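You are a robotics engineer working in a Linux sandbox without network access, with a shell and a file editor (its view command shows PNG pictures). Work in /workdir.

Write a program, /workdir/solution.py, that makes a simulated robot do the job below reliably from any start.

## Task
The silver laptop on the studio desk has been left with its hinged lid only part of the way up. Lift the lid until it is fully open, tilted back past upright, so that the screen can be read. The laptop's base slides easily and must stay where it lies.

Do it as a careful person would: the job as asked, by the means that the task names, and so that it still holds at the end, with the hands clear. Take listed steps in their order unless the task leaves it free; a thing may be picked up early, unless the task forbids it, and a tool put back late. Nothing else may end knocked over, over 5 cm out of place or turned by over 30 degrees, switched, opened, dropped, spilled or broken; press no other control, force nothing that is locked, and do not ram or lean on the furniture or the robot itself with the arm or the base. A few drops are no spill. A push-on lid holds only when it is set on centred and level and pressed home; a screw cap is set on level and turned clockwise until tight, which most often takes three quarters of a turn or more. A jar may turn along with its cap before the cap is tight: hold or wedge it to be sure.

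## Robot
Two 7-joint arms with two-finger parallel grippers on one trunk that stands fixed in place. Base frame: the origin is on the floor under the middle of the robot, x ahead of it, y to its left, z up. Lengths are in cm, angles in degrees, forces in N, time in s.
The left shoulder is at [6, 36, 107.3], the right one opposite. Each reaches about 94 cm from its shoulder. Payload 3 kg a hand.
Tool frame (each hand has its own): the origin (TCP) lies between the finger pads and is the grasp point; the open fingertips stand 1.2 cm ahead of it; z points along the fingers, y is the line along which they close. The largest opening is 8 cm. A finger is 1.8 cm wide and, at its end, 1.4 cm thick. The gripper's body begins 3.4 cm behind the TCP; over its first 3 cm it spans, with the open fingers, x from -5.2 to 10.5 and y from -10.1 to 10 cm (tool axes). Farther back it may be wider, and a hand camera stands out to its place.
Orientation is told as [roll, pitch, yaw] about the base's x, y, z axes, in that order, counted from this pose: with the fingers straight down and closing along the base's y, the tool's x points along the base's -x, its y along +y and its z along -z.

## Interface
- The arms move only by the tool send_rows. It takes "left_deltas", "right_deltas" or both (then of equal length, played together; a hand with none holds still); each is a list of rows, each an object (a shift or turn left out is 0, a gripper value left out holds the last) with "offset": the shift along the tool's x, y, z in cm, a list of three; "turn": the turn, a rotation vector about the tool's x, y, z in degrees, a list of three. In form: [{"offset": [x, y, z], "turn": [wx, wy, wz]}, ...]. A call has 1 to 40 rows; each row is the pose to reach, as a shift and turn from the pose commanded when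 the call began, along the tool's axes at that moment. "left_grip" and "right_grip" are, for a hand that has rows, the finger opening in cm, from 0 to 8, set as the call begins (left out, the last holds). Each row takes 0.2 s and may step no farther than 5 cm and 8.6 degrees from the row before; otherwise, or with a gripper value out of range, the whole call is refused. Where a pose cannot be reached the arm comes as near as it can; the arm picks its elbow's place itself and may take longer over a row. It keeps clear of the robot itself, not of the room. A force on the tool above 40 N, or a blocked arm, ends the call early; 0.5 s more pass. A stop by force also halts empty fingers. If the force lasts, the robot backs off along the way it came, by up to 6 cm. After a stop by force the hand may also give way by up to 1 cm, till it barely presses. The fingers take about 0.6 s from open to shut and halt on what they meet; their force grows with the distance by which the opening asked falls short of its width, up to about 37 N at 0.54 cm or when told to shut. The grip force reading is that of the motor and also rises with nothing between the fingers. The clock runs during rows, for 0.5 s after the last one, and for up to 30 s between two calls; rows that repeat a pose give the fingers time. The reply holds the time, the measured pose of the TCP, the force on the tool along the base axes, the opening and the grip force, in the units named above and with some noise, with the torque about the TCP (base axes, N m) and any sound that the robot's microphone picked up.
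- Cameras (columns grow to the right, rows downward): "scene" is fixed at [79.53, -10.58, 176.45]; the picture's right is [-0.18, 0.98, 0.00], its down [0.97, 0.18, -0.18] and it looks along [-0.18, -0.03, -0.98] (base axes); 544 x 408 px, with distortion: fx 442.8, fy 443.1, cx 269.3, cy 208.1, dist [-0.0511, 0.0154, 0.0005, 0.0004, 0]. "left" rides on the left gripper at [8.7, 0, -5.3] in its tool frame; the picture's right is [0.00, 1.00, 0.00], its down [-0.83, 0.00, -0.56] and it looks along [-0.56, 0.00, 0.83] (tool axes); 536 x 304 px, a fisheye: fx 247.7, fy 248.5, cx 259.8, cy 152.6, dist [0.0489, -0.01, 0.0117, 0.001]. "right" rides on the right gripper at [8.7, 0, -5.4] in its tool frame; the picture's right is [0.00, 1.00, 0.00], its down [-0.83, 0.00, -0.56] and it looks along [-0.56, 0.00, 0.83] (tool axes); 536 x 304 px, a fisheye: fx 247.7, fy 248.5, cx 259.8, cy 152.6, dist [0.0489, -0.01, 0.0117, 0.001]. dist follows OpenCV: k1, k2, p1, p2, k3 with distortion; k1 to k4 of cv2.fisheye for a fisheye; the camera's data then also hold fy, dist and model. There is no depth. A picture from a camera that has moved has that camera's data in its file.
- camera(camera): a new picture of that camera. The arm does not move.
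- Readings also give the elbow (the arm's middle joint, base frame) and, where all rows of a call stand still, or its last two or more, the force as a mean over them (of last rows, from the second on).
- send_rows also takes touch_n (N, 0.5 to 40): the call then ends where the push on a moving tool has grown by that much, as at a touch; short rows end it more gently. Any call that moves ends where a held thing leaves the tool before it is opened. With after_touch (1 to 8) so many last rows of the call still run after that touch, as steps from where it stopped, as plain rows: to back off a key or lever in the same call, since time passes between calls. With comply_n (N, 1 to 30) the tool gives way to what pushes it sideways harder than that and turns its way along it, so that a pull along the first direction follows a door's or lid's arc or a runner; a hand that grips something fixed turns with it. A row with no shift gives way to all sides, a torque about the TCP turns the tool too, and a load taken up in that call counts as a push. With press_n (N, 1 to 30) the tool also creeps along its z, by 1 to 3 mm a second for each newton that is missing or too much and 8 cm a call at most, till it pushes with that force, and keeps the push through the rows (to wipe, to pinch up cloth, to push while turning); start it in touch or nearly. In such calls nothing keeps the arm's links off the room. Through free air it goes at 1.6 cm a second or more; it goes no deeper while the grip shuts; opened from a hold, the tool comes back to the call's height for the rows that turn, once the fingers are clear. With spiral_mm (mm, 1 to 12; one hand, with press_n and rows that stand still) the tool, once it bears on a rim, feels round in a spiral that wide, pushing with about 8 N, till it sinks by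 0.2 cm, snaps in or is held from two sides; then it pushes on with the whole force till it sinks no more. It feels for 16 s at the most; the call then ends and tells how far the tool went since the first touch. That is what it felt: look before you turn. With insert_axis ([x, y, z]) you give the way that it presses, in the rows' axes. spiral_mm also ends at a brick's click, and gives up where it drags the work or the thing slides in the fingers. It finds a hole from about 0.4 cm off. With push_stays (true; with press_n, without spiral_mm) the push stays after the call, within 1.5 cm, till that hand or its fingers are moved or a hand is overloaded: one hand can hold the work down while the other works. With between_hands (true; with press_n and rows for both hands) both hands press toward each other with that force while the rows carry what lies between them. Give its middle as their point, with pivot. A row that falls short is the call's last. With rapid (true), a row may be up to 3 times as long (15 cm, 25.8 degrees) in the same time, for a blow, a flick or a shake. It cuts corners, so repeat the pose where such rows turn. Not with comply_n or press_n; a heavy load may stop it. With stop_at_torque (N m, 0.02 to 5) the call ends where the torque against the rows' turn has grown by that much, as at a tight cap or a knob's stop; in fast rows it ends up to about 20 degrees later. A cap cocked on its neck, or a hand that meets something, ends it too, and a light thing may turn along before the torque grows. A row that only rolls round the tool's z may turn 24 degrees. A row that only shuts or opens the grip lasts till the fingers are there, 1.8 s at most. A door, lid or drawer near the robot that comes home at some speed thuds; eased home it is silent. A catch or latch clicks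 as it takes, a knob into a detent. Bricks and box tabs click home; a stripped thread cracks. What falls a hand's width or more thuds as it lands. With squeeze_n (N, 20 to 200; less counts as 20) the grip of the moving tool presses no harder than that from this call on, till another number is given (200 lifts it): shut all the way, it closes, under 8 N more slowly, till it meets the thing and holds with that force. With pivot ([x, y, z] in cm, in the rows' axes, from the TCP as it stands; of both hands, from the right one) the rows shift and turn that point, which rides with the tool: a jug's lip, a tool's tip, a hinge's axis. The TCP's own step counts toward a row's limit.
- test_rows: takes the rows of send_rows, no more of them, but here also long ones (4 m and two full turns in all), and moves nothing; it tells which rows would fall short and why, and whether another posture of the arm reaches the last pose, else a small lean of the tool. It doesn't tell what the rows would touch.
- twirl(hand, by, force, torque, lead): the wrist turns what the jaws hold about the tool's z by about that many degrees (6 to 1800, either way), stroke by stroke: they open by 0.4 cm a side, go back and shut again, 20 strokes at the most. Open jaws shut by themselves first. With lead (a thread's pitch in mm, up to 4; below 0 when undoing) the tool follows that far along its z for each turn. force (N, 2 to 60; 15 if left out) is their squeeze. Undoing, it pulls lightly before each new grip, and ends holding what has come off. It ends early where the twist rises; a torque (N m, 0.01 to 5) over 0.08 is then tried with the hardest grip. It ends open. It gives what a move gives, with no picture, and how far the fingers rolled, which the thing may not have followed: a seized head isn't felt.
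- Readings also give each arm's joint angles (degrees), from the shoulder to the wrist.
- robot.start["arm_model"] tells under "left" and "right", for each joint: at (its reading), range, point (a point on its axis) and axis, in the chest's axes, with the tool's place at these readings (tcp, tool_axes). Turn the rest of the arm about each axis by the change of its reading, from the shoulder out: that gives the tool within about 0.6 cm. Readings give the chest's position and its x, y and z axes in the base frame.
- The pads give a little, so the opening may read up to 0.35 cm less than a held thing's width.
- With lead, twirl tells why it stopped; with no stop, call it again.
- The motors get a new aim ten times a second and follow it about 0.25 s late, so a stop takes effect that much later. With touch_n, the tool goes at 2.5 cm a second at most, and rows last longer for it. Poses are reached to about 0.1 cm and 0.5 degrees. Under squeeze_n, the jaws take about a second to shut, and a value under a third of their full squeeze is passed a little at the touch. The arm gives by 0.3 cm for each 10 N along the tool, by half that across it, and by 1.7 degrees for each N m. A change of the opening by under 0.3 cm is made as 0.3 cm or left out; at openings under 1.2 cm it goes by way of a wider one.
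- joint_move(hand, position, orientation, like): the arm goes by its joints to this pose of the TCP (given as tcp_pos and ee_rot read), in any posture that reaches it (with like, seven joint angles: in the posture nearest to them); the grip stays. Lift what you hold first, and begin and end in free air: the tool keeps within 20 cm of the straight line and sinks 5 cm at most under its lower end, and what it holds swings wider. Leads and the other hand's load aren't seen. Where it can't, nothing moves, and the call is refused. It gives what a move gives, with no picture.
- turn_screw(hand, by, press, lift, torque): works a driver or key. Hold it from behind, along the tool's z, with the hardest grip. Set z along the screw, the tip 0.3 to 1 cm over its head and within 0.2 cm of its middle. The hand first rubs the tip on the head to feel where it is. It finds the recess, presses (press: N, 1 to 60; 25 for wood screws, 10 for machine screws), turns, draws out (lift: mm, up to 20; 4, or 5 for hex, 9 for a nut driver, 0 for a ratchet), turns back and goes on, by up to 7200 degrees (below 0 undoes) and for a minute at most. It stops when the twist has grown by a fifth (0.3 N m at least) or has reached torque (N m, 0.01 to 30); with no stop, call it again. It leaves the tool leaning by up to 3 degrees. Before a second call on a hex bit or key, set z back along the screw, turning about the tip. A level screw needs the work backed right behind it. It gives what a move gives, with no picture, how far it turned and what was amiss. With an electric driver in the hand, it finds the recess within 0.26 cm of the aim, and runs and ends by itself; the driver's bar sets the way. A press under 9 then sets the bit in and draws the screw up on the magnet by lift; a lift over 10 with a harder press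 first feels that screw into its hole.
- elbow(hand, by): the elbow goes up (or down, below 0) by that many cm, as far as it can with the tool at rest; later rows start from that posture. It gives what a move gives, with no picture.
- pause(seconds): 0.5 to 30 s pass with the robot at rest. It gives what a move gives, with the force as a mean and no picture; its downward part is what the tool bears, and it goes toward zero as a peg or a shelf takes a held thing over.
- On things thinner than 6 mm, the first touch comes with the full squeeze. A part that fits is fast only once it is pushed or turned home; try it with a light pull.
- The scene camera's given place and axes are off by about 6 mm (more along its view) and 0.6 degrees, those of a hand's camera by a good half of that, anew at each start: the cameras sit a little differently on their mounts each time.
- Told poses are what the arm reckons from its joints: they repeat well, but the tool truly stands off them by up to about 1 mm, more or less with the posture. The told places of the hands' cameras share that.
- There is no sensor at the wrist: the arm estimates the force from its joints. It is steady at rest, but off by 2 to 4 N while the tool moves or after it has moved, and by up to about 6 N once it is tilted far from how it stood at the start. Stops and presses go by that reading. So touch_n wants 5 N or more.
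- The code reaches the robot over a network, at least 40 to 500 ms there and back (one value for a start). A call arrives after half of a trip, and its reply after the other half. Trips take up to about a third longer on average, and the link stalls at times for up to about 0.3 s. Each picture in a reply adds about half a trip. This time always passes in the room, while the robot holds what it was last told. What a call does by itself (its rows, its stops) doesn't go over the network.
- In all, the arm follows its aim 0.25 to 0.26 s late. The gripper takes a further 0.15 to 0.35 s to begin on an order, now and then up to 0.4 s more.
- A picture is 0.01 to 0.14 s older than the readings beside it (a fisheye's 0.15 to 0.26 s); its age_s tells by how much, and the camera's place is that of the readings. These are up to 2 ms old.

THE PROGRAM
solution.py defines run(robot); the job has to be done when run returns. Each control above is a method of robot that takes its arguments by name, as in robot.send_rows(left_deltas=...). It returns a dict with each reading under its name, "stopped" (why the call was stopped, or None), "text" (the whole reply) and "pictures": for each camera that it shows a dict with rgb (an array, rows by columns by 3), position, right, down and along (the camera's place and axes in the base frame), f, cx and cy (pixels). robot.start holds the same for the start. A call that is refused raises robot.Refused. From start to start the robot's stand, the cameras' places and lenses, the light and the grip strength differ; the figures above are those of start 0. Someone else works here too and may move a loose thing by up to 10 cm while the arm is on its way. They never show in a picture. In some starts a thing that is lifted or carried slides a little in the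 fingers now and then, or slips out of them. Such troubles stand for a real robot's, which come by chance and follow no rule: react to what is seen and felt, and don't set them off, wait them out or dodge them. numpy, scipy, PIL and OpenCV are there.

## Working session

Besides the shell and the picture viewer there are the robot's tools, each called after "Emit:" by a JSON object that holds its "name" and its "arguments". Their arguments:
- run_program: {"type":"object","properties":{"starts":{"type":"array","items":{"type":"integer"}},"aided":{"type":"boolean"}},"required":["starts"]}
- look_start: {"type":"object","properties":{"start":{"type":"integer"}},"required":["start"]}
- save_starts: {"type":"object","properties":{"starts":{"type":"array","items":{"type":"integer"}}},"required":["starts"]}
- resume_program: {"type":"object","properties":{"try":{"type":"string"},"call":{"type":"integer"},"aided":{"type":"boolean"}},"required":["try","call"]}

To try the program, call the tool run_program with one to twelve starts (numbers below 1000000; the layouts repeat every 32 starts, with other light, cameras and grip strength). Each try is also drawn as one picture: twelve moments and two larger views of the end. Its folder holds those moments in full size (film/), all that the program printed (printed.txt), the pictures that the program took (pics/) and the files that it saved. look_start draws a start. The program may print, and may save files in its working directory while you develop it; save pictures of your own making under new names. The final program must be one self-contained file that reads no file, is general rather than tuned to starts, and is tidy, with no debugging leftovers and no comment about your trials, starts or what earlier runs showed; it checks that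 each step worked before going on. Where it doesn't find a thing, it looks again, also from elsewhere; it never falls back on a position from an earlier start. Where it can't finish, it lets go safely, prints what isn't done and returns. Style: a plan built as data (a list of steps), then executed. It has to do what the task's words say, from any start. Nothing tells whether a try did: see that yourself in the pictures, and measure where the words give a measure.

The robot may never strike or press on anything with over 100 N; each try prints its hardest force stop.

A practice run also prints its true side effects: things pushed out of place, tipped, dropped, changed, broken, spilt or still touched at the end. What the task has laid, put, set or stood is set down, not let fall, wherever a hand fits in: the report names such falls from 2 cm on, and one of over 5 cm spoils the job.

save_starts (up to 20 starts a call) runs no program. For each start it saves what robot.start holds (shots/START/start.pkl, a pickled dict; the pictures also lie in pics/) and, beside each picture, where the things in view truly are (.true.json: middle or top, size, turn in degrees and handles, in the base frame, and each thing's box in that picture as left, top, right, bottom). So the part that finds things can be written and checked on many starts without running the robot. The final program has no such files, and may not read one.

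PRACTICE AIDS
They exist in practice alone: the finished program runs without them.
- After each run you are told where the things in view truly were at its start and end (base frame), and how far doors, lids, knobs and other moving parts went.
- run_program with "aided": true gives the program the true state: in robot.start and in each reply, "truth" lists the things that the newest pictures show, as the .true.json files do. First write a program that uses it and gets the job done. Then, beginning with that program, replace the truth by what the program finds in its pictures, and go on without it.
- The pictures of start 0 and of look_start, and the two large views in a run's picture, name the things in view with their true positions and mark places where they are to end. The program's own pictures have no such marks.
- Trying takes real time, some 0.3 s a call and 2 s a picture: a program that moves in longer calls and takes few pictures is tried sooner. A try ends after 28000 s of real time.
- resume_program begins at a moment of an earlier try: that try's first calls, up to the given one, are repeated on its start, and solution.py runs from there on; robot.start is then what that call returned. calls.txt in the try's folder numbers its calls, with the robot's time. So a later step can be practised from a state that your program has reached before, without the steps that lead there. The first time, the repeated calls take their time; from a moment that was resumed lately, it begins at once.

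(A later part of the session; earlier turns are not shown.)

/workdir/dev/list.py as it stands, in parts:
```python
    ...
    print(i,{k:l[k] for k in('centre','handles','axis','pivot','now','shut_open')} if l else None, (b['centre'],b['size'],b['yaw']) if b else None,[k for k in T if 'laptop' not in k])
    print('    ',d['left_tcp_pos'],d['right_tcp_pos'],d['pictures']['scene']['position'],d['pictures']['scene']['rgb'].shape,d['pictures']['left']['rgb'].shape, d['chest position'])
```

```bash
cd /workdir; grep -E '^(arc|pre|in) ' runs/005_start0/printed.txt | cut -c1-220; ls runs/005_start0/pics
```

```text
pre t 7.9 [58.37, -12.44, 90.26] [0.0, -44.8, 14.8] F [2.3, -1.1, 0.1] stop None q [78.3, 36.1, -60.6, 141.8, -31.6, -32.0, 55.4] 34.0 [82.7, -2.1, 77.5] [0.0, 1.0, 0.0] []
in t 10.8 [64.1, -12.49, 86.23] [-0.2, -45.2, 15.4] F [2.2, -2.0, 0.1] stop None q [62.6, 43.7, -48.2, 129.8, -30.3, -32.8, 54.1] 34.0 [82.7, -2.1, 77.5] [0.0, 1.0, 0.0] []
arc 30 t 13.1 [64.84, -12.45, 87.19] [-0.2, -45.2, 15.3] F [1.2, -1.6, -0.6] stop None q [61.3, 42.1, -47.7, 128.8, -31.9, -31.1, 54.2] 34.0 [82.7, -2.0, 77.5] [0.0, 1.0, 0.0] []
arc 33 t 15.1 [65.3, -12.52, 87.94] [0.7, -44.8, 14.2] F [0.3, 0.5, -4.0] stop None q [59.8, 40.2, -46.6, 128.1, -33.7, -29.3, 54.9] 36.1 [82.7, -2.0, 77.5] [0.0, 1.0, -0.01] []
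arc 36 t 17.1 [65.9, -12.5, 88.95] [0.0, -45.4, 14.9] F [-1.5, -1.6, -2.1] stop None q [59.4, 39.2, -46.8, 127.4, -34.3, -28.4, 54.4] 39.1 [82.7, -2.0, 77.5] [0.0, 1.0, -0.01] []
arc 39 t 19.1 [66.52, -12.47, 89.7] [0.1, -46.1, 15.2] F [1.7, -1.4, 0.0] stop None q [58.6, 38.7, -46.4, 126.5, -34.9, -28.2, 54.2] 41.8 [82.7, -2.0, 77.5] [0.0, 1.0, -0.01] []
arc 42 t 21.2 [67.04, -12.34, 90.3] [-0.5, -46.9, 15.4] F [-1.8, -0.4, -2.1] stop None q [59.1, 38.8, -47.0, 126.0, -34.1, -27.8, 53.8] 43.8 [82.7, -2.0, 77.5] [0.0, 1.0, -0.01] []
arc 48 t 23.4 [68.55, -12.56, 91.69] [0.1, -48.1, 15.1] F [-1.2, 0.4, -3.4] stop None q [56.4, 37.9, -45.6, 123.6, -35.6, -27.2, 53.9] 49.3 [82.7, -2.0, 77.5] [0.0, 1.0, -0.01] []
arc 56 t 26.0 [70.68, -12.55, 93.34] [0.3, -49.8, 14.6] F [-0.3, 0.1, -4.4] stop None q [53.5, 37.6, -44.0, 120.1, -36.5, -25.9, 54.2] 57.5 [82.7, -2.0, 77.5] [0.0, 1.0, -0.01] []
arc 64 t 28.7 [72.97, -12.52, 94.68] [-0.3, -51.8, 14.9] F [-0.6, -3.3, -3.5] stop None q [50.9, 38.5, -42.6, 116.0, -36.6, -25.2, 54.1] 65.8 [82.7, -2.0, 77.5] [0.0, 1.0, -0.01] []
arc 72 t 31.3 [75.29, -12.46, 95.57] [0.0, -53.7, 15.1] F [-1.4, -3.6, -1.8] stop None q [47.0, 39.9, -40.0, 111.1, -37.4, -24.8, 54.4] 73.4 [82.7, -2.0, 77.5] [0.0, 1.0, -0.01] []
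arc 80 t 33.9 [78.02, -12.48, 96.17] [0.1, -55.6, 15.3] F [-0.2, -1.5, -2.7] stop None q [42.3, 42.2, -36.8, 105.1, -38.3, -24.3, 54.7] 82.0 [82.7, -2.0, 77.5] [0.0, 1.0, -0.01] []
arc 88 t 36.6 [80.53, -12.46, 96.41] [0.1, -57.3, 14.8] F [-0.3, -1.9, -1.0] stop None q [39.1, 45.2, -34.8, 99.2, -37.6, -23.4, 54.9] 89.6 [82.7, -2.0, 77.5] [0.0, 1.0, -0.01] []
arc 96 t 39.2 [83.25, -12.51, 96.27] [-0.1, -58.9, 15.0] F [-0.6, -0.9, -1.4] stop None q [34.8, 48.7, -31.6, 92.1, -37.9, -22.2, 54.9] 97.8 [82.7, -2.0, 77.5] [0.0, 1.0, -0.01] []
arc 102 t 41.2 [85.22, -12.51, 95.96] [-0.4, -60.4, 15.1] F [-0.3, -0.8, 0.4] stop None q [32.1, 52.1, -29.9, 86.4, -37.3, -21.5, 54.7] 103.9 [82.7, -2.0, 77.5] [0.0, 1.0, -0.01] []
arc 104 t 43.2 [85.86, -12.53, 95.78] [-0.4, -59.9, 15.5] F [0.7, -3.6, 1.5] stop None q [29.0, 52.4, -26.3, 83.9, -39.9, -19.8, 54.7] 105.9 [82.7, -2.0, 77.4] [0.0, 1.0, -0.01] []
arc 106 t 45.3 [86.52, -12.49, 95.58] [0.7, -59.9, 14.5] F [0.0, -4.6, 0.1] stop None q [26.9, 53.2, -24.0, 81.7, -40.8, -18.8, 54.7] 107.9 [82.7, -2.0, 77.4] [0.0, 1.0, -0.01] []
arc 108 t 47.3 [87.13, -12.46, 95.38] [-0.4, -60.0, 15.4] F [-0.8, -2.6, 1.3] stop None q [25.8, 54.2, -22.8, 79.6, -41.3, -17.7, 54.3] 109.9 [82.7, -2.0, 77.4] [0.0, 1.0, -0.01] []
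arc 110 t 49.3 [87.65, -12.45, 95.24] [0.7, -60.1, 14.4] F [-4.1, -2.5, 2.4] stop None q [24.0, 55.0, -20.7, 77.7, -41.9, -16.9, 54.1] 110.0 [82.7, -2.0, 77.5] [0.0, 1.0, -0.01] []
arc 112 t 51.3 [88.4, -12.46, 94.95] [-0.3, -60.1, 15.2] F [-2.8, -2.7, 2.1] stop None q [22.4, 56.3, -18.8, 75.1, -42.5, -15.5, 53.3] 110.0 [82.8, -2.0, 77.5] [0.0, 1.0, -0.01] []
000_left.json
000_left.png
000_right.json
000_right.png
000_scene.json
000_scene.png
002_left.json
002_left.png
003_right.json
003_right.png
007_right.json
007_right.png
037_left.json
037_left.png
038_right.json
038_right.png
039_scene.json
039_scene.png
```

View /workdir/runs/005_start0/film.png

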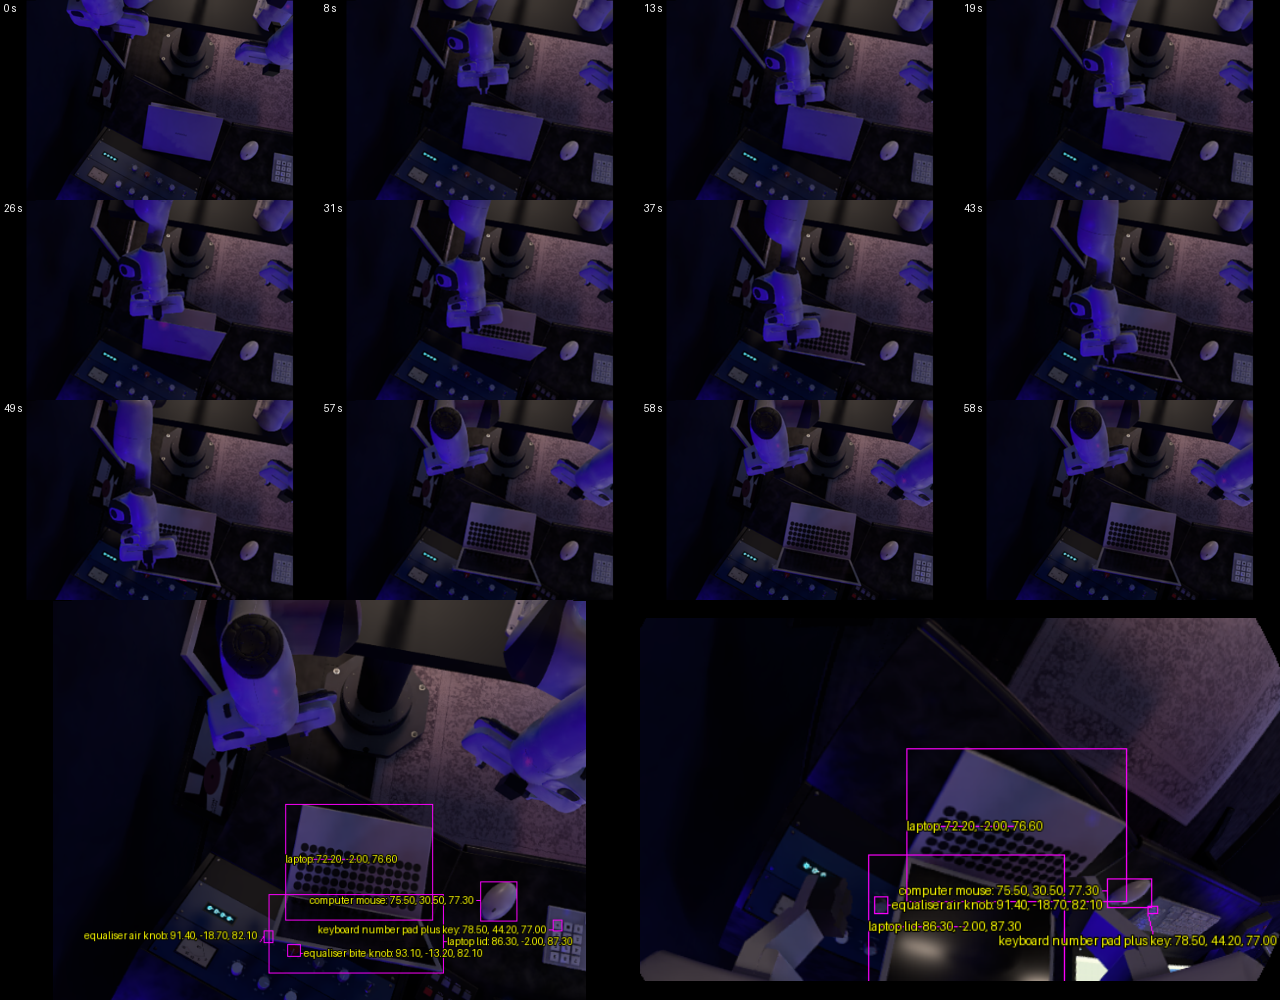

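```bash
cd /workdir; cat > dev/big.py <<'E'
import sys,cv2,numpy as np
ims=[]
for f in sys.argv[2:]:
    im=cv2.imread(f); im=(255*(im/255.)**0.55).astype(np.uint8)
    im=cv2.resize(im,None,fx=1.8,fy=1.8,interpolation=cv2.INTER_CUBIC); c=np.zeros((560,980,3),np.uint8); h=min(560,im.shape[0]); c[:h,:im.shape[1]]=im[-h:]; ims.append(c)
while len(ims)%2: ims.append(ims[0]*0)
cv2.imwrite(sys.argv[1],np.vstack([np.hstack(ims[k:k+2]) for k in range(0,len(ims),2)]))
E
P=runs/005_start0/pics; python3 dev/big.py dev/b.png $P/002_left.png $P/003_right.png $P/007_right.png $P/037_left.png $P/038_right.png $P/039_scene.png
```

```text
(no output)
```

View /workdir/dev/b.png

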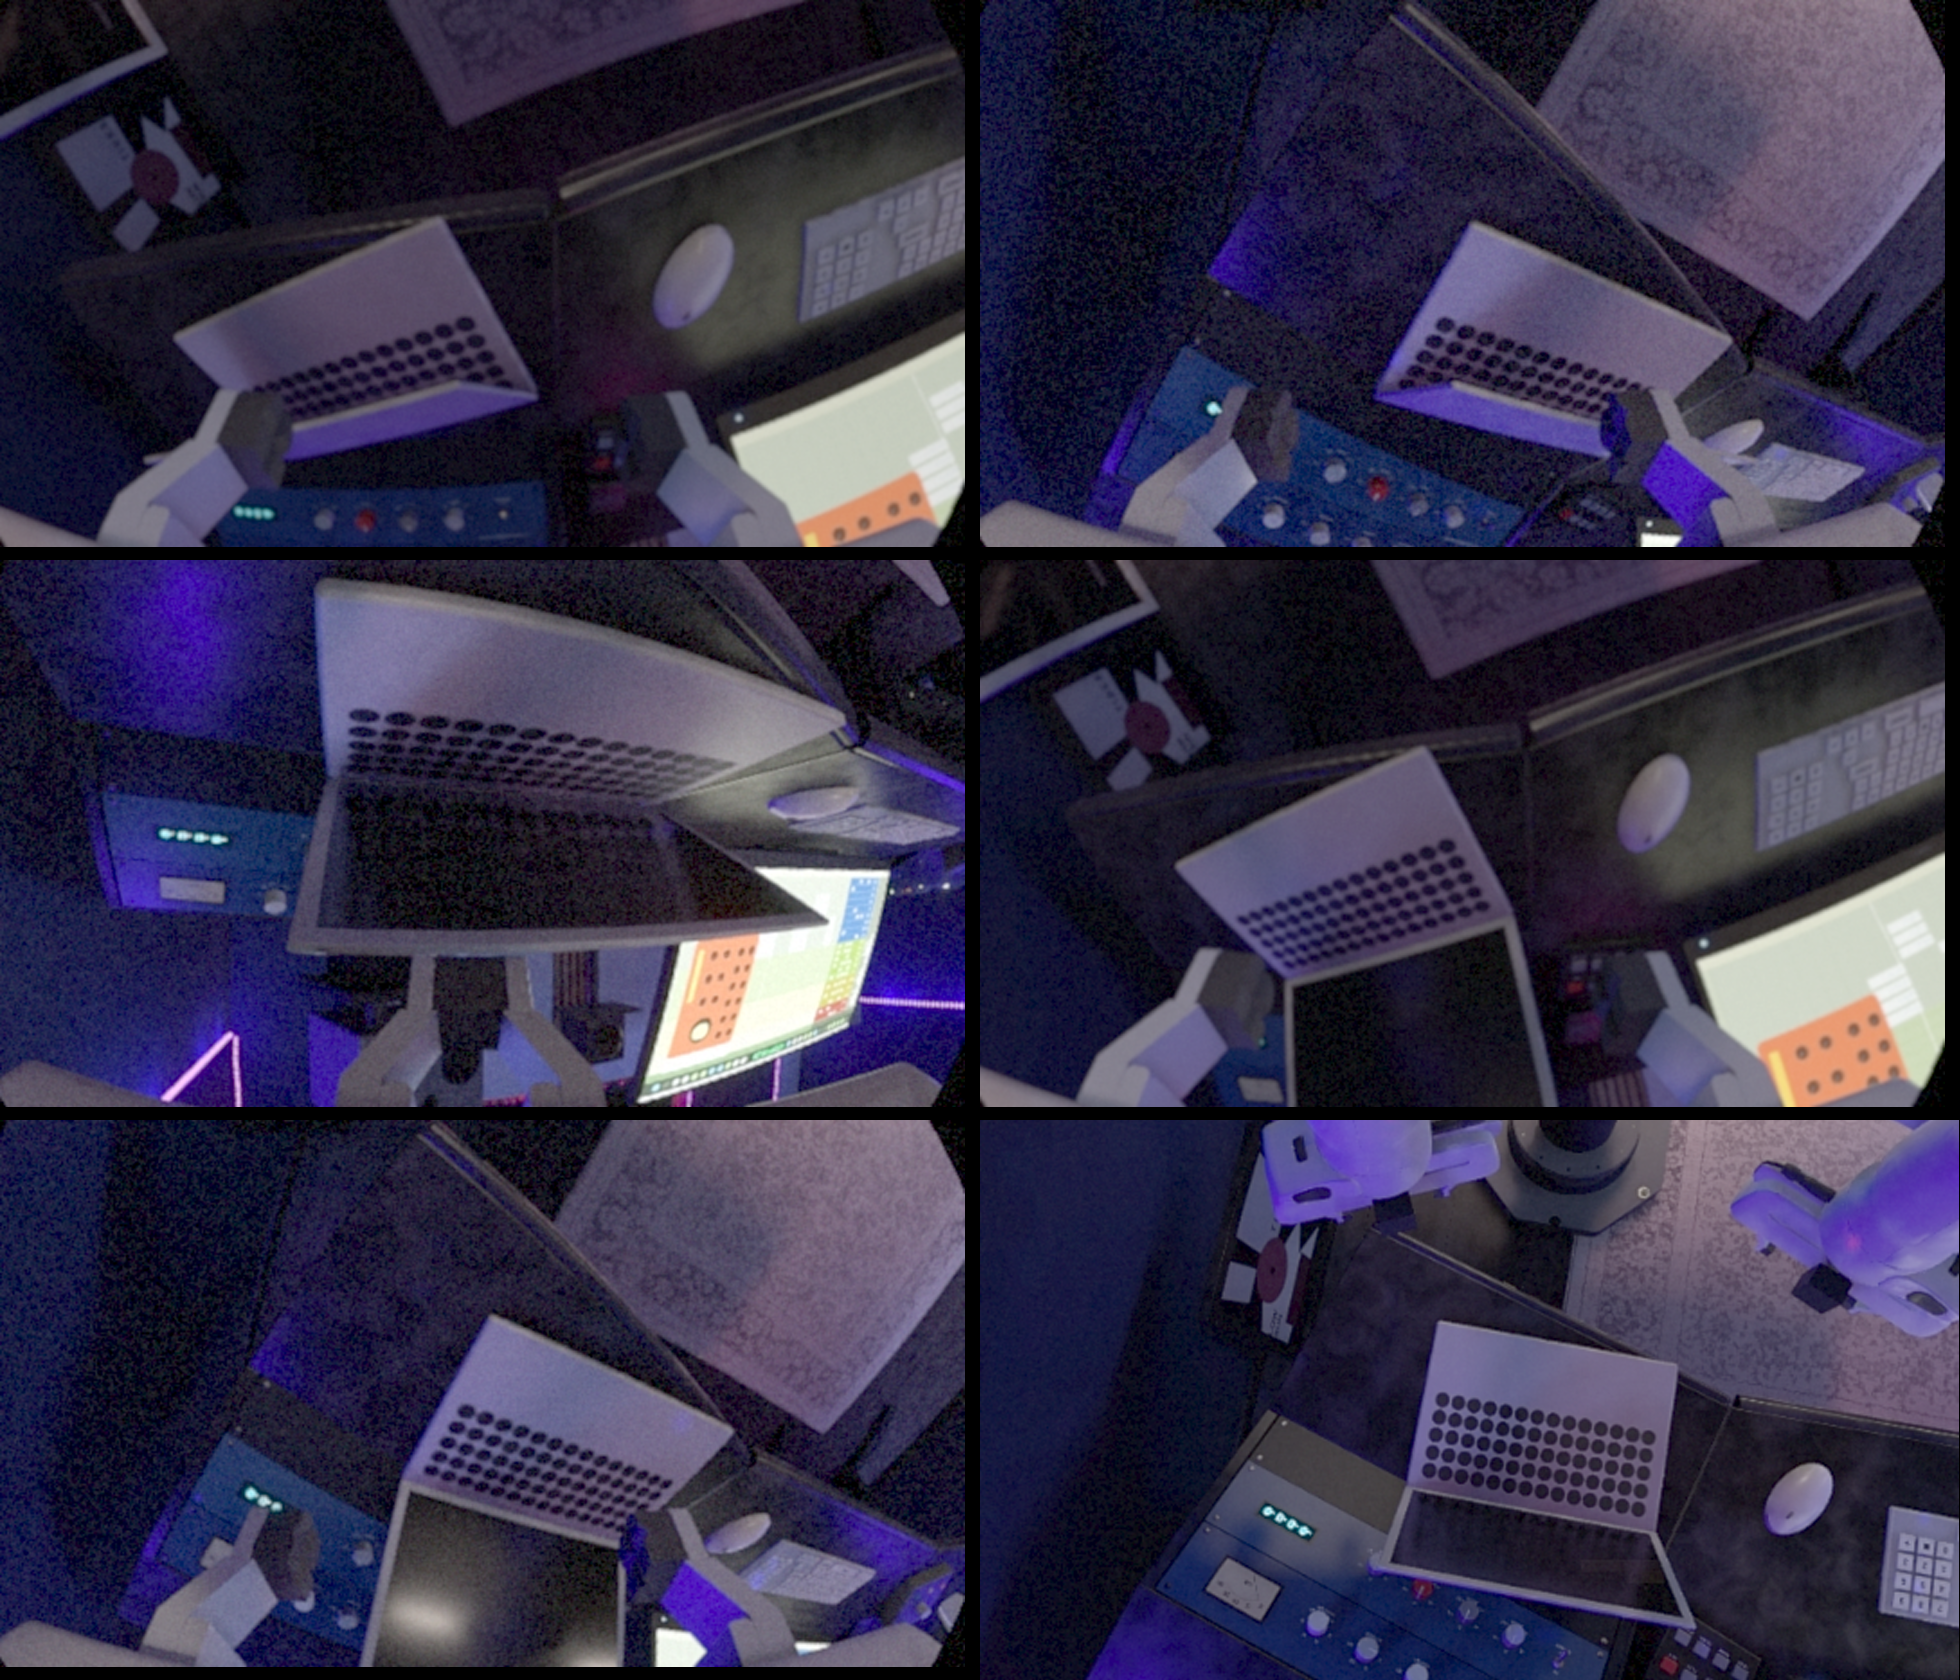

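```bash
cd /workdir; cat > dev/vis.py <<'E'
import itertools
from typing import NamedTuple

import cv2
import numpy as np
from scipy.ndimage import map_coordinates
from scipy.optimize import least_squares
from scipy.spatial.transform import Rotation

# The laptop as two slabs (low and high corner, cm). Their frame sits on the middle of the
# hinge: x to the back, y along the hinge, z up. The lid's slab is given as it lies when shut.
BASE_SLAB = np.array([[-21.25, -15.5, -1.4], [0.25, 15.5, -0.4]])
LID_SLAB = np.array([[-21.25, -15.5, -0.3], [0.25, 15.5, 0.3]])
SLABS = (BASE_SLAB, LID_SLAB)

# Where the hinge is looked for: all of a desk top that the arms can reach (cm, degrees).
SEARCH_BOX = np.array([[60, -40, 68], [105, 40, 88]])
SEARCH_YAWS = range(-36, 37, 6)
SEARCH_ANGLES = range(15, 131, 5)

# How far a camera may sit from its told place (cm) and axes (degrees).
MOUNT_ERROR = {"scene": (0.7, 0.6), "left": (0.35, 0.35), "right": (0.35, 0.35)}
FINGER_SLOPE = 0.26  # below this slope a hand camera sees its own fingers


def turn_about(axis, degrees):
    return Rotation.from_euler(axis, degrees, degrees=True).as_matrix()


class Laptop(NamedTuple):
    """The middle of the hinge, the turn of the base and the angle of the lid."""
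    x: float
    y: float
    z: float
    yaw: float
    angle: float

    @property
    def hinge(self):
        return np.array(self[:3])

    @property
    def frames(self):
        """The axes of the base and of the lid."""
        base = turn_about("z", self.yaw)
        return base, base @ turn_about("y", self.angle)


class View:
    """A picture with its lens."""

    def __init__(self, camera, picture):
        self.camera = camera
        self.picture = picture
        self.origin = np.array(picture["position"], float)
        self.axes = np.array([picture[k] for k in ("right", "down", "along")], float)
        grey = np.asarray(picture["rgb"], np.float32) @ np.float32([0.4, 0.5, 0.1])
        self.grey = cv2.GaussianBlur(grey, (0, 0), 0.8)
        dark, bright = np.percentile(self.grey, [30, 85])
        self.contrast = max(bright - dark, 5.0)
        self.glow = np.clip((cv2.GaussianBlur(grey, (0, 0), 1.5) - dark) / self.contrast, 0, 1)

    def project(self, points):
        """Column and row of each point, and whether the picture shows it."""
        x, y, z = np.moveaxis((points - self.origin) @ self.axes.T, -1, 0)
        shown = z > 1
        x, y = x / np.maximum(z, 1), y / np.maximum(z, 1)
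        r = np.hypot(x, y) + 1e-9
        if self.picture.get("model") == "fisheye":
            t = np.arctan(r)
            gain = t / r * np.polyval([*self.picture["dist"][::-1], 1], t * t)
            u, v = x * gain, y * gain
            shown &= t < 1.1
        else:
            k1, k2, p1, p2, k3 = self.picture.get("dist", np.zeros(5))
            gain = np.polyval([k3, k2, k1, 1], r * r)
            u = x * gain + 2 * p1 * x * y + p2 * (r * r + 2 * x * x)
            v = y * gain + 2 * p2 * x * y + p1 * (r * r + 2 * y * y)
            shown &= r < 1.2
        if self.camera != "scene":
            shown &= y < FINGER_SLOPE
        col = self.picture["cx"] + self.picture["f"] * u
        row = self.picture["cy"] + self.picture.get("fy", self.picture["f"]) * v
        rows, cols = self.grey.shape
        return col, row, shown & (col >= 0) & (col <= cols - 1) & (row >= 0) & (row <= rows - 1)

    def sample(self, image, points):
        col, row, shown = self.project(points)
        return map_coordinates(image, [row, col], order=1, mode="nearest"), shown

    def displaced(self, points, mount):
        """The points as they appear to this camera, given its mounting error."""
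        shift, turn = mount[:3] @ self.axes, np.radians(mount[3:]) @ self.axes
        return points + shift + np.cross(turn, points - self.origin)


def rim(slab, inset):
    """Points along the front and the sides of a slab, set in from its border."""
    (front, right, low), (back, left, high) = slab
    across = [(front + inset, y) for y in np.linspace(right + 2, left - 2, 8)]
    along = [(x, y) for x in np.linspace(front + 2, back - 2, 6) for y in (right + inset, left - inset)]
    return np.array([(x, y, (low + high) / 2) for x, y in across + along])


def search(views, keep=4):
    """The laptop poses, on a grid of 1 cm, at which both slabs stand out brightest."""
    pad = 34
    low, size = SEARCH_BOX[0] - [pad, pad, 3], SEARCH_BOX[1] - SEARCH_BOX[0]
    grid = low + np.moveaxis(np.indices(size + [2 * pad, 2 * pad, 28]), 0, -1)
    glow = sum(np.where(shown, value, 0.3) for value, shown in (v.sample(v.glow, grid) for v in views))
    glow = glow.astype(np.float32)

    def total(points):
        starts = np.rint(points + SEARCH_BOX[0] - low).astype(int)
        return sum(glow[i:i + size[0], j:j + size[1], k:k + size[2]] for i, j, k in starts)

    def standing_out(slab, frame):
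        return total(rim(slab, 0.8) @ frame.T) - total(rim(slab, -1.5) @ frame.T)

    found = []
    for yaw in SEARCH_YAWS:
        base = standing_out(BASE_SLAB, turn_about("z", yaw))
        for angle in SEARCH_ANGLES:
            score = base + standing_out(LID_SLAB, Laptop(0, 0, 0, yaw, angle).frames[1])
            cell = np.unravel_index(score.argmax(), score.shape)
            found.append((score[cell], Laptop(*(SEARCH_BOX[0] + cell), yaw, angle)))
    guesses = []
    for _, guess in sorted(found, reverse=True):
        if all(np.abs(np.subtract(guess, other) / [3, 3, 3, 9, 12]).max() > 1 for other in guesses):
            guesses.append(guess)
    return guesses[:keep]


def crosses(slab, eye, points):
    """Whether the sight lines from the eye through the points meet the slab (all in its frame)."""
    with np.errstate(divide="ignore", invalid="ignore"):
        steps = (slab[:, None] - eye) / (points - eye)
    return steps.min(0).max(1) < steps.max(0).min(1)


def silhouette(laptop, origin, part):
    """Points (slab frame) where a slab borders on the room, and the outward way (base frame)."""
    slab, frame = SLABS[part], laptop.frames[part]
    eye = (origin - laptop.hinge) @ frame
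    facing = (eye < slab[0], eye > slab[1])
    points, tangents = [], []
    for along, side, face in itertools.product((0, 1), repeat=3):
        if facing[side][1 - along] != facing[face][2]:
            for place in np.arange(slab[0, along] + 1, slab[1, along] - 0.5, 1.2):
                point = np.array([0, 0, slab[face, 2]])
                point[along], point[1 - along] = place, slab[side, 1 - along]
                points.append(point)
                tangents.append(np.eye(3)[along])
    points, tangents = np.reshape(points, (-1, 3)), np.reshape(tangents, (-1, 3))
    outward = np.cross(tangents, points - eye)
    outward /= np.linalg.norm(outward, axis=1, keepdims=True)
    outward *= np.sign(np.sum(outward * (points - slab.mean(0)), 1, keepdims=True))
    to_other = frame.T @ laptop.frames[1 - part]
    free = ~crosses(SLABS[1 - part] + [[-0.5], [0.5]], eye @ to_other, points @ to_other)
    return points[free], outward[free] @ frame.T


class Edges:
    """The drops from bright to dark that one view shows near the silhouette of one slab."""

    def __init__(self, view, part, laptop, mount, span):
        self.view, self.part = view, part
        self.points, self.outward = silhouette(laptop, view.origin, part)
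        seen = self.placed(laptop, mount)
        self.pixel = np.linalg.norm(seen - view.origin, axis=1) / view.picture["f"]
        steps = np.arange(-span - 1.5, span + 1.51, 0.25)
        lines = seen[:, None] + steps[:, None] * (self.outward * self.pixel[:, None])[:, None]
        grey, shown = view.sample(view.grey, lines)
        drop = grey[:, :-12] - grey[:, 12:]
        offsets = steps[6:-6]
        best = np.argmax(drop * (1 - 0.3 * (offsets / span) ** 2), axis=1)
        index = np.arange(len(best))
        self.shown = shown.all(1)
        self.found = self.shown & (drop[index, best] > np.maximum(0.2 * grey[index, best], 4))
        self.targets = lines[index, best + 6]

    def placed(self, laptop, mount):
        return self.view.displaced(laptop.hinge + self.points @ laptop.frames[self.part].T, mount)

    def misses(self, laptop, mount):
        """Distances in pixels between the silhouette and the edges that were found."""
        gap = np.sum((self.placed(laptop, mount) - self.targets) * self.outward, 1)
        return (gap / self.pixel)[self.found]


def refine(views, guess):
    """Fits the laptop and the cameras' mounts to the edges.

    Returns the laptop and, for the base and the lid, the share of the silhouette that agrees.
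    """
    cameras = sorted({view.camera for view in views})
    spread = np.concatenate([np.repeat(MOUNT_ERROR[camera], 3) for camera in cameras])

    def unpack(values):
        return Laptop(*values[:5]), dict(zip(cameras, values[5:].reshape(-1, 6)))

    def residuals(values, edges, scale):
        laptop, mounts = unpack(values)
        misses = np.concatenate([e.misses(laptop, mounts[e.view.camera]) for e in edges])
        damped = scale * np.sign(misses) * np.sqrt(np.log1p((misses / scale) ** 2))
        return np.concatenate([damped / 2, values[5:] / spread, (values[:5] - guess) / 20])

    values = np.concatenate([guess, np.zeros(len(spread))])
    for span in (12, 8, 5, 3, 3):
        laptop, mounts = unpack(values)
        edges = [Edges(v, part, laptop, mounts[v.camera], span) for v in views for part in (0, 1)]
        values = least_squares(residuals, values, args=(edges, span / 3), max_nfev=8).x
    laptop, mounts = unpack(values)
    agreeing, shown = np.zeros(2), np.zeros(2)
    for e in edges:
        agreeing[e.part] += np.sum(np.abs(e.misses(laptop, mounts[e.view.camera])) < 1.5)
        shown[e.part] += e.shown.sum()
    global DBG; DBG=(edges,mounts)
    return laptop, agreeing / np.maximum(shown, 40)
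E
cat > dev/tv.py <<'E'
import sys,pickle,json,time; sys.path.insert(0,'dev')
import vis; from vis import *
np.set_printoptions(precision=2,suppress=True,linewidth=200)
def draw(views,lap,name):
    edges,m=vis.DBG; ims=[]
    for v in views:
        im=cv2.resize((255*(v.picture['rgb'][...,::-1]/255.)**.55).astype(np.uint8),None,fx=2,fy=2,interpolation=cv2.INTER_CUBIC)
        for e in edges:
            if e.view is v:
                c,r,s=v.project(e.placed(lap,m[v.camera])); c2,r2,_=v.project(e.targets)
                for a,b,a2,b2,f,sh in zip(c,r,c2,r2,e.found,e.shown):
                    if sh: cv2.circle(im,(int(2*a+1),int(2*b+1)),1,(0,255,0) if f else (0,0,255),-1)
                    if f: im[int(2*b2+1),int(2*a2+1)]=(0,255,255)
        c,r,_=v.project(lap.hinge+[-8,0,5]); c=int(np.clip(2*c-320,0,im.shape[1]-640)); r=int(np.clip(2*r-250,0,im.shape[0]-500))
        ims.append(im[r:r+500,c:c+640])
    cv2.imwrite(name,np.hstack(ims))
if __name__=='__main__':
  E=[]
  for i in map(int,sys.argv[1:]):
    d=pickle.load(open(f'shots/{i}/start.pkl','rb')); l=json.load(open(f'shots/{i}/pics/000_scene.true.json'))['things'][0]
    tr=np.array([l['pivot'][0],l['centre'][1],l['pivot'][2],0,l['now']])
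    V=[View(c,p) for c,p in d['pictures'].items()]
    t=time.time(); G=search(V); t1=time.time()
    F=[refine(V,g) for g in G[::-1]][::-1]; draw(V,F[0][0],f'dev/fit{i}.png')
    E.append(np.array(F[0][0])-tr)
    print(i,'coarse',np.array(G[0])-tr,'fine',E[-1],F[0][1],'others',[(round(min(f[1]),2).item(),round(np.abs(np.array(f[0])-tr).max(),1).item()) for f in F[1:]],round(t1-t,1),round(time.time()-t1,1))
  print(np.mean(E,0),np.std(E,0),np.abs(E).max(0))
E
OMP_NUM_THREADS=1 python3 dev/tv.py $(seq 0 31)
```

```text
0 coarse [-0.7  0.  -0.5  0.   1. ] fine [ 0.1  -0.06 -0.38 -0.05 -0.26] [1.   0.93] others [(0.27, 16.5), (0.93, 0.4), (0.37, 8.6)] 0.6 1.0
1 coarse [-0.7  1.   0.5  0.   1. ] fine [ 0.2   0.25 -0.65 -0.32  0.08] [1.  0.9] others [(0.9, 0.6), (0.32, 30.3), (0.16, 7.4)] 0.5 0.9
2 coarse [ 0.3 -1.  -1.5  0.   1. ] fine [ 0.42 -0.12 -0.31  0.   -0.05] [1.   0.85] others [(0.73, 0.2), (0.85, 0.4), (0.22, 18.9)] 0.6 1.1
3 coarse [ -0.7   1.    0.5   0.  -19. ] fine [ -1.02   0.46   2.6    0.03 -24.02] [0.99 0.23] others [(0.91, 0.6), (0.11, 15.2), (0.06, 29.9)] 0.5 1.1
4 coarse [ 0.3  1.  -0.5  0.   1. ] fine [-0.26  0.11  0.23  0.44 -0.2 ] [1.   0.93] others [(0.93, 0.4), (0.93, 0.4), (0.27, 31.6)] 0.6 0.9
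5 coarse [ 0.3  1.  -1.5  0.   1. ] fine [-0.05  0.23 -0.19  0.07 -0.22] [1.   0.97] others [(0.19, 19.4), (0.97, 0.2), (0.97, 0.2)] 0.6 0.9
6 coarse [-0.7 -1.  -0.5  0.   1. ] fine [ 0.04 -0.22 -0.77 -0.19 -0.12] [1.   0.95] others [(0.46, 18.5), (0.33, 11.5), (0.16, 44.8)] 0.5 1.1
7 coarse [  0.3   1.    0.5   0.  -19. ] fine [-0.05  0.09 -0.2   0.02 -0.63] [1.   0.94] others [(0.96, 0.3), (0.96, 0.3), (0.03, 37.6)] 0.6 1.0
8 coarse [-0.7  0.  -0.5  0.   1. ] fine [-0.04 -0.31 -0.51 -0.06 -0.06] [1.   0.99] others [(0.99, 0.5), (0.83, 1.3), (0.13, 31.0)] 0.6 1.0
9 coarse [-0.7  0.  -0.5  0.   1. ] fine [-0.04  0.1  -0.54 -0.35 -0.01] [1.   0.95] others [(0.95, 0.5), (0.95, 0.5), (0.06, 30.0)] 0.5 1.0
10 coarse [ 0.3  0.  -0.5  0.   1. ] fine [ 0.41 -0.2  -0.29 -0.12 -0.32] [1. 1.] others [(1.0, 0.4), (1.0, 0.4), (0.14, 35.1)] 0.5 0.9
11 coarse [-0.7  0.   0.5  0.   1. ] fine [ 0.37 -0.02 -0.29  0.08 -0.32] [1.   0.94] others [(0.94, 0.4), (0.94, 0.4), (0.11, 31.7)] 0.6 0.9
12 coarse [-0.7  0.  -0.5  0.   1. ] fine [-0.06 -0.1  -0.4  -0.57  0.06] [1. 1.] others [(0.47, 1.8), (0.29, 14.7), (0.23, 19.6)] 0.5 1.0
13 coarse [-0.7  0.  -0.5  0.   1. ] fine [-0.23 -0.23 -0.67  0.02 -0.31] [1.   0.93] others [(0.93, 0.7), (0.93, 0.7), (0.1, 79.1)] 0.6 0.9
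14 coarse [-0.7  0.   0.5  0.   1. ] fine [ 0.16  0.29 -0.42 -0.28  0.03] [1.   0.91] others [(0.27, 21.9), (0.93, 0.4), (0.1, 39.8)] 0.5 1.0
15 coarse [ 0.3  0.  -0.5  0.   1. ] fine [ 0.29  0.32 -0.42 -0.29 -0.03] [1.   0.93] others [(0.48, 15.4), (0.93, 0.4), (0.27, 26.7)] 0.6 0.9
16 coarse [ 0.3  0.  -1.5  0.   1. ] fine [ 0.16 -0.34 -0.47 -0.16 -0.15] [1.   0.93] others [(0.93, 0.5), (0.93, 0.5), (0.02, 48.3)] 0.5 1.0
17 coarse [ -0.7   0.   -0.5   0.  -19. ] fine [ -0.02  -0.31  -0.16  -0.   -14.17] [0.99 0.18] others [(0.89, 0.7), (0.89, 0.8), (0.09, 34.4)] 0.6 1.0
18 coarse [-0.7  0.  -0.5  0.   1. ] fine [-0.21  0.2  -0.38 -0.06  0.09] [1.   0.91] others [(0.14, 16.4), (0.43, 4.7), (0.16, 29.2)] 0.5 1.0
19 coarse [-0.7  0.  -0.5  0.   1. ] fine [-0.02  0.46 -0.35  0.11 -0.23] [1.   0.95] others [(0.95, 0.5), (0.95, 0.5), (0.43, 5.0)] 0.6 1.0
20 coarse [-0.7  0.  -0.5  0.   1. ] fine [-0.24  0.31  0.01  0.22 -0.15] [1. 1.] others [(1.0, 0.3), (0.69, 1.5), (0.65, 2.1)] 0.5 1.0
21 coarse [ -0.7   0.    0.5   0.  -19. ] fine [ -0.07  -0.02   0.     0.13 -19.59] [1.   0.29] others [(0.92, 0.2), (0.92, 0.2), (0.92, 0.2)] 0.6 0.9
22 coarse [-1.7  0.   0.5  0.   1. ] fine [-0.04 -0.11 -0.54 -0.12  0.02] [1. 1.] others [(0.11, 19.6), (1.0, 0.5), (0.81, 0.8)] 0.5 1.0
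23 coarse [-0.7  0.   0.5  0.   1. ] fine [ 0.11 -0.02 -0.36 -0.53  0.  ] [1. 1.] others [(1.0, 0.5), (0.16, 12.0), (0.3, 23.8)] 0.6 0.9
24 coarse [-0.7  0.  -0.5  0.   1. ] fine [ 0.02  0.12 -0.5  -0.5  -0.11] [1.   0.89] others [(0.89, 0.5), (0.89, 0.5), (0.45, 11.4)] 0.5 1.0
25 coarse [-0.7  0.   0.5  0.   1. ] fine [ 0.28 -0.15 -0.02 -0.16 -0.03] [1.   0.96] others [(0.0, 19.0), (0.96, 0.3), (0.92, 0.7)] 0.6 0.9
26 coarse [-0.7  0.  -0.5  0.   1. ] fine [-0.28  0.6  -0.09 -0.09  0.04] [1.   0.92] others [(0.92, 0.6), (0.92, 0.6), (0.23, 29.0)] 0.5 0.9
27 coarse [ 0.3  1.   1.5  0.  -4. ] fine [ 0.3   0.15 -0.41 -0.03 -0.15] [1.   0.95] others [(0.12, 19.7), (0.95, 0.4), (0.95, 0.4)] 0.6 0.9
28 coarse [ 0.3  0.  -0.5  0.   1. ] fine [ 0.08 -0.23  0.04 -0.52 -0.  ] [1. 1.] others [(0.48, 14.0), (1.0, 0.5), (0.16, 31.3)] 0.5 1.0
29 coarse [-0.7  0.  -0.5  0.   1. ] fine [ 0.21  0.21 -0.79 -0.2  -0.26] [1.   0.97] others [(0.97, 0.8), (0.97, 0.8), (0.08, 21.2)] 0.6 0.9
30 coarse [ 0.3  0.  -1.5  0.   1. ] fine [ 0.26  0.01 -0.27 -0.4  -0.07] [1.  0.9] others [(0.9, 0.4), (0.61, 1.5), (0.9, 0.4)] 0.5 0.9
31 coarse [ 0.3  1.   0.5  0.  -4. ] fine [ 0.29  0.54 -0.69  0.34  0.04] [1.   0.88] others [(0.04, 22.5), (0.88, 0.7), (0.82, 1.1)] 0.5 0.9
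[ 0.03  0.06 -0.26 -0.11 -1.91] [0.27 0.25 0.57 0.24 5.72] [ 1.02  0.6   2.6   0.57 24.02]
```

```bash
cd /workdir; cat > dev/tv2.py <<'E'
from tv import *
L=pickle.load(open('runs/005_start0/log.pkl','rb'))
P=[(c,p) for r in L for c,p in r.get('pictures',{}).items()]
print([c for c,p in P])
for name,idx in(('a',[0,3,4]),('b',[0,3,4,5]),('c',[6,7,8]),('d',[5])):
    V=[View(*P[i]) for i in idx]; G=search(V)
    for g in G[::-1]:
        f=refine(V,g); print(name,np.array(g),np.array(f[0]),f[1])
    draw(V,f[0],f'dev/f{name}.png')
cv2.imwrite('dev/b.png',np.vstack([cv2.imread('dev/fit0.png'),cv2.imread('dev/fit17.png'),cv2.imread('dev/fc.png')]))
E
OMP_NUM_THREADS=1 python3 dev/tv2.py
```

```text
['scene', 'right', 'left', 'left', 'right', 'right', 'left', 'right', 'scene']
a [82 -2 77  0 65] [82.68 -2.04 77.24 -0.09 34.31] [0.97 0.6 ]
a [82 -2 77  0 50] [82.67 -2.05 77.26 -0.11 33.97] [0.97 0.6 ]
a [82 -2 77  0 35] [82.67 -2.04 77.27 -0.09 33.97] [0.97 0.6 ]
a [83 -2 77  0 15] [82.67 -2.05 77.27 -0.1  33.55] [0.97 0.6 ]
b [82 -2 78  0 65] [82.83 -2.15 77.25 -0.39 32.82] [0.99 0.82]
b [82 -2 78  0 50] [82.83 -2.16 77.25 -0.39 32.74] [0.99 0.81]
b [82 -2 77  0 35] [82.86 -2.12 77.28 -0.42 31.49] [0.99 0.55]
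b [83 -2 77  0 15] [82.83 -2.04 77.33 -0.28 13.39] [1.   0.39]
c [83 -2 77  0 65] [82.76 -1.82 77.11 -0.03 64.76] [1.   0.15]
c [83 -2 77  0 30] [82.64 -2.09 77.45 -0.15 10.74] [0.99 0.3 ]
c [ 83  -2  78   0 110] [ 82.8   -1.87  77.01  -0.11 109.97] [1.   0.97]
c [83 -2 77  0 15] [82.8  -2.04 77.15 -0.15 12.09] [0.99 0.35]
d [88 -2 73  0 50] [87.09 -2.54 73.98 -0.26 50.42] [0.82 0.25]
d [83 -2 77  0 35] [83.59 -1.96 77.14 -0.48 32.75] [0.96 0.57]
d [89 -2 72  0 15] [94.68 -3.9  67.12 -0.43 24.07] [0.75 0.75]
d [90 -3 71  0 70] [90.34 -3.11 71.04 -0.32 67.49] [0.79 0.15]
```

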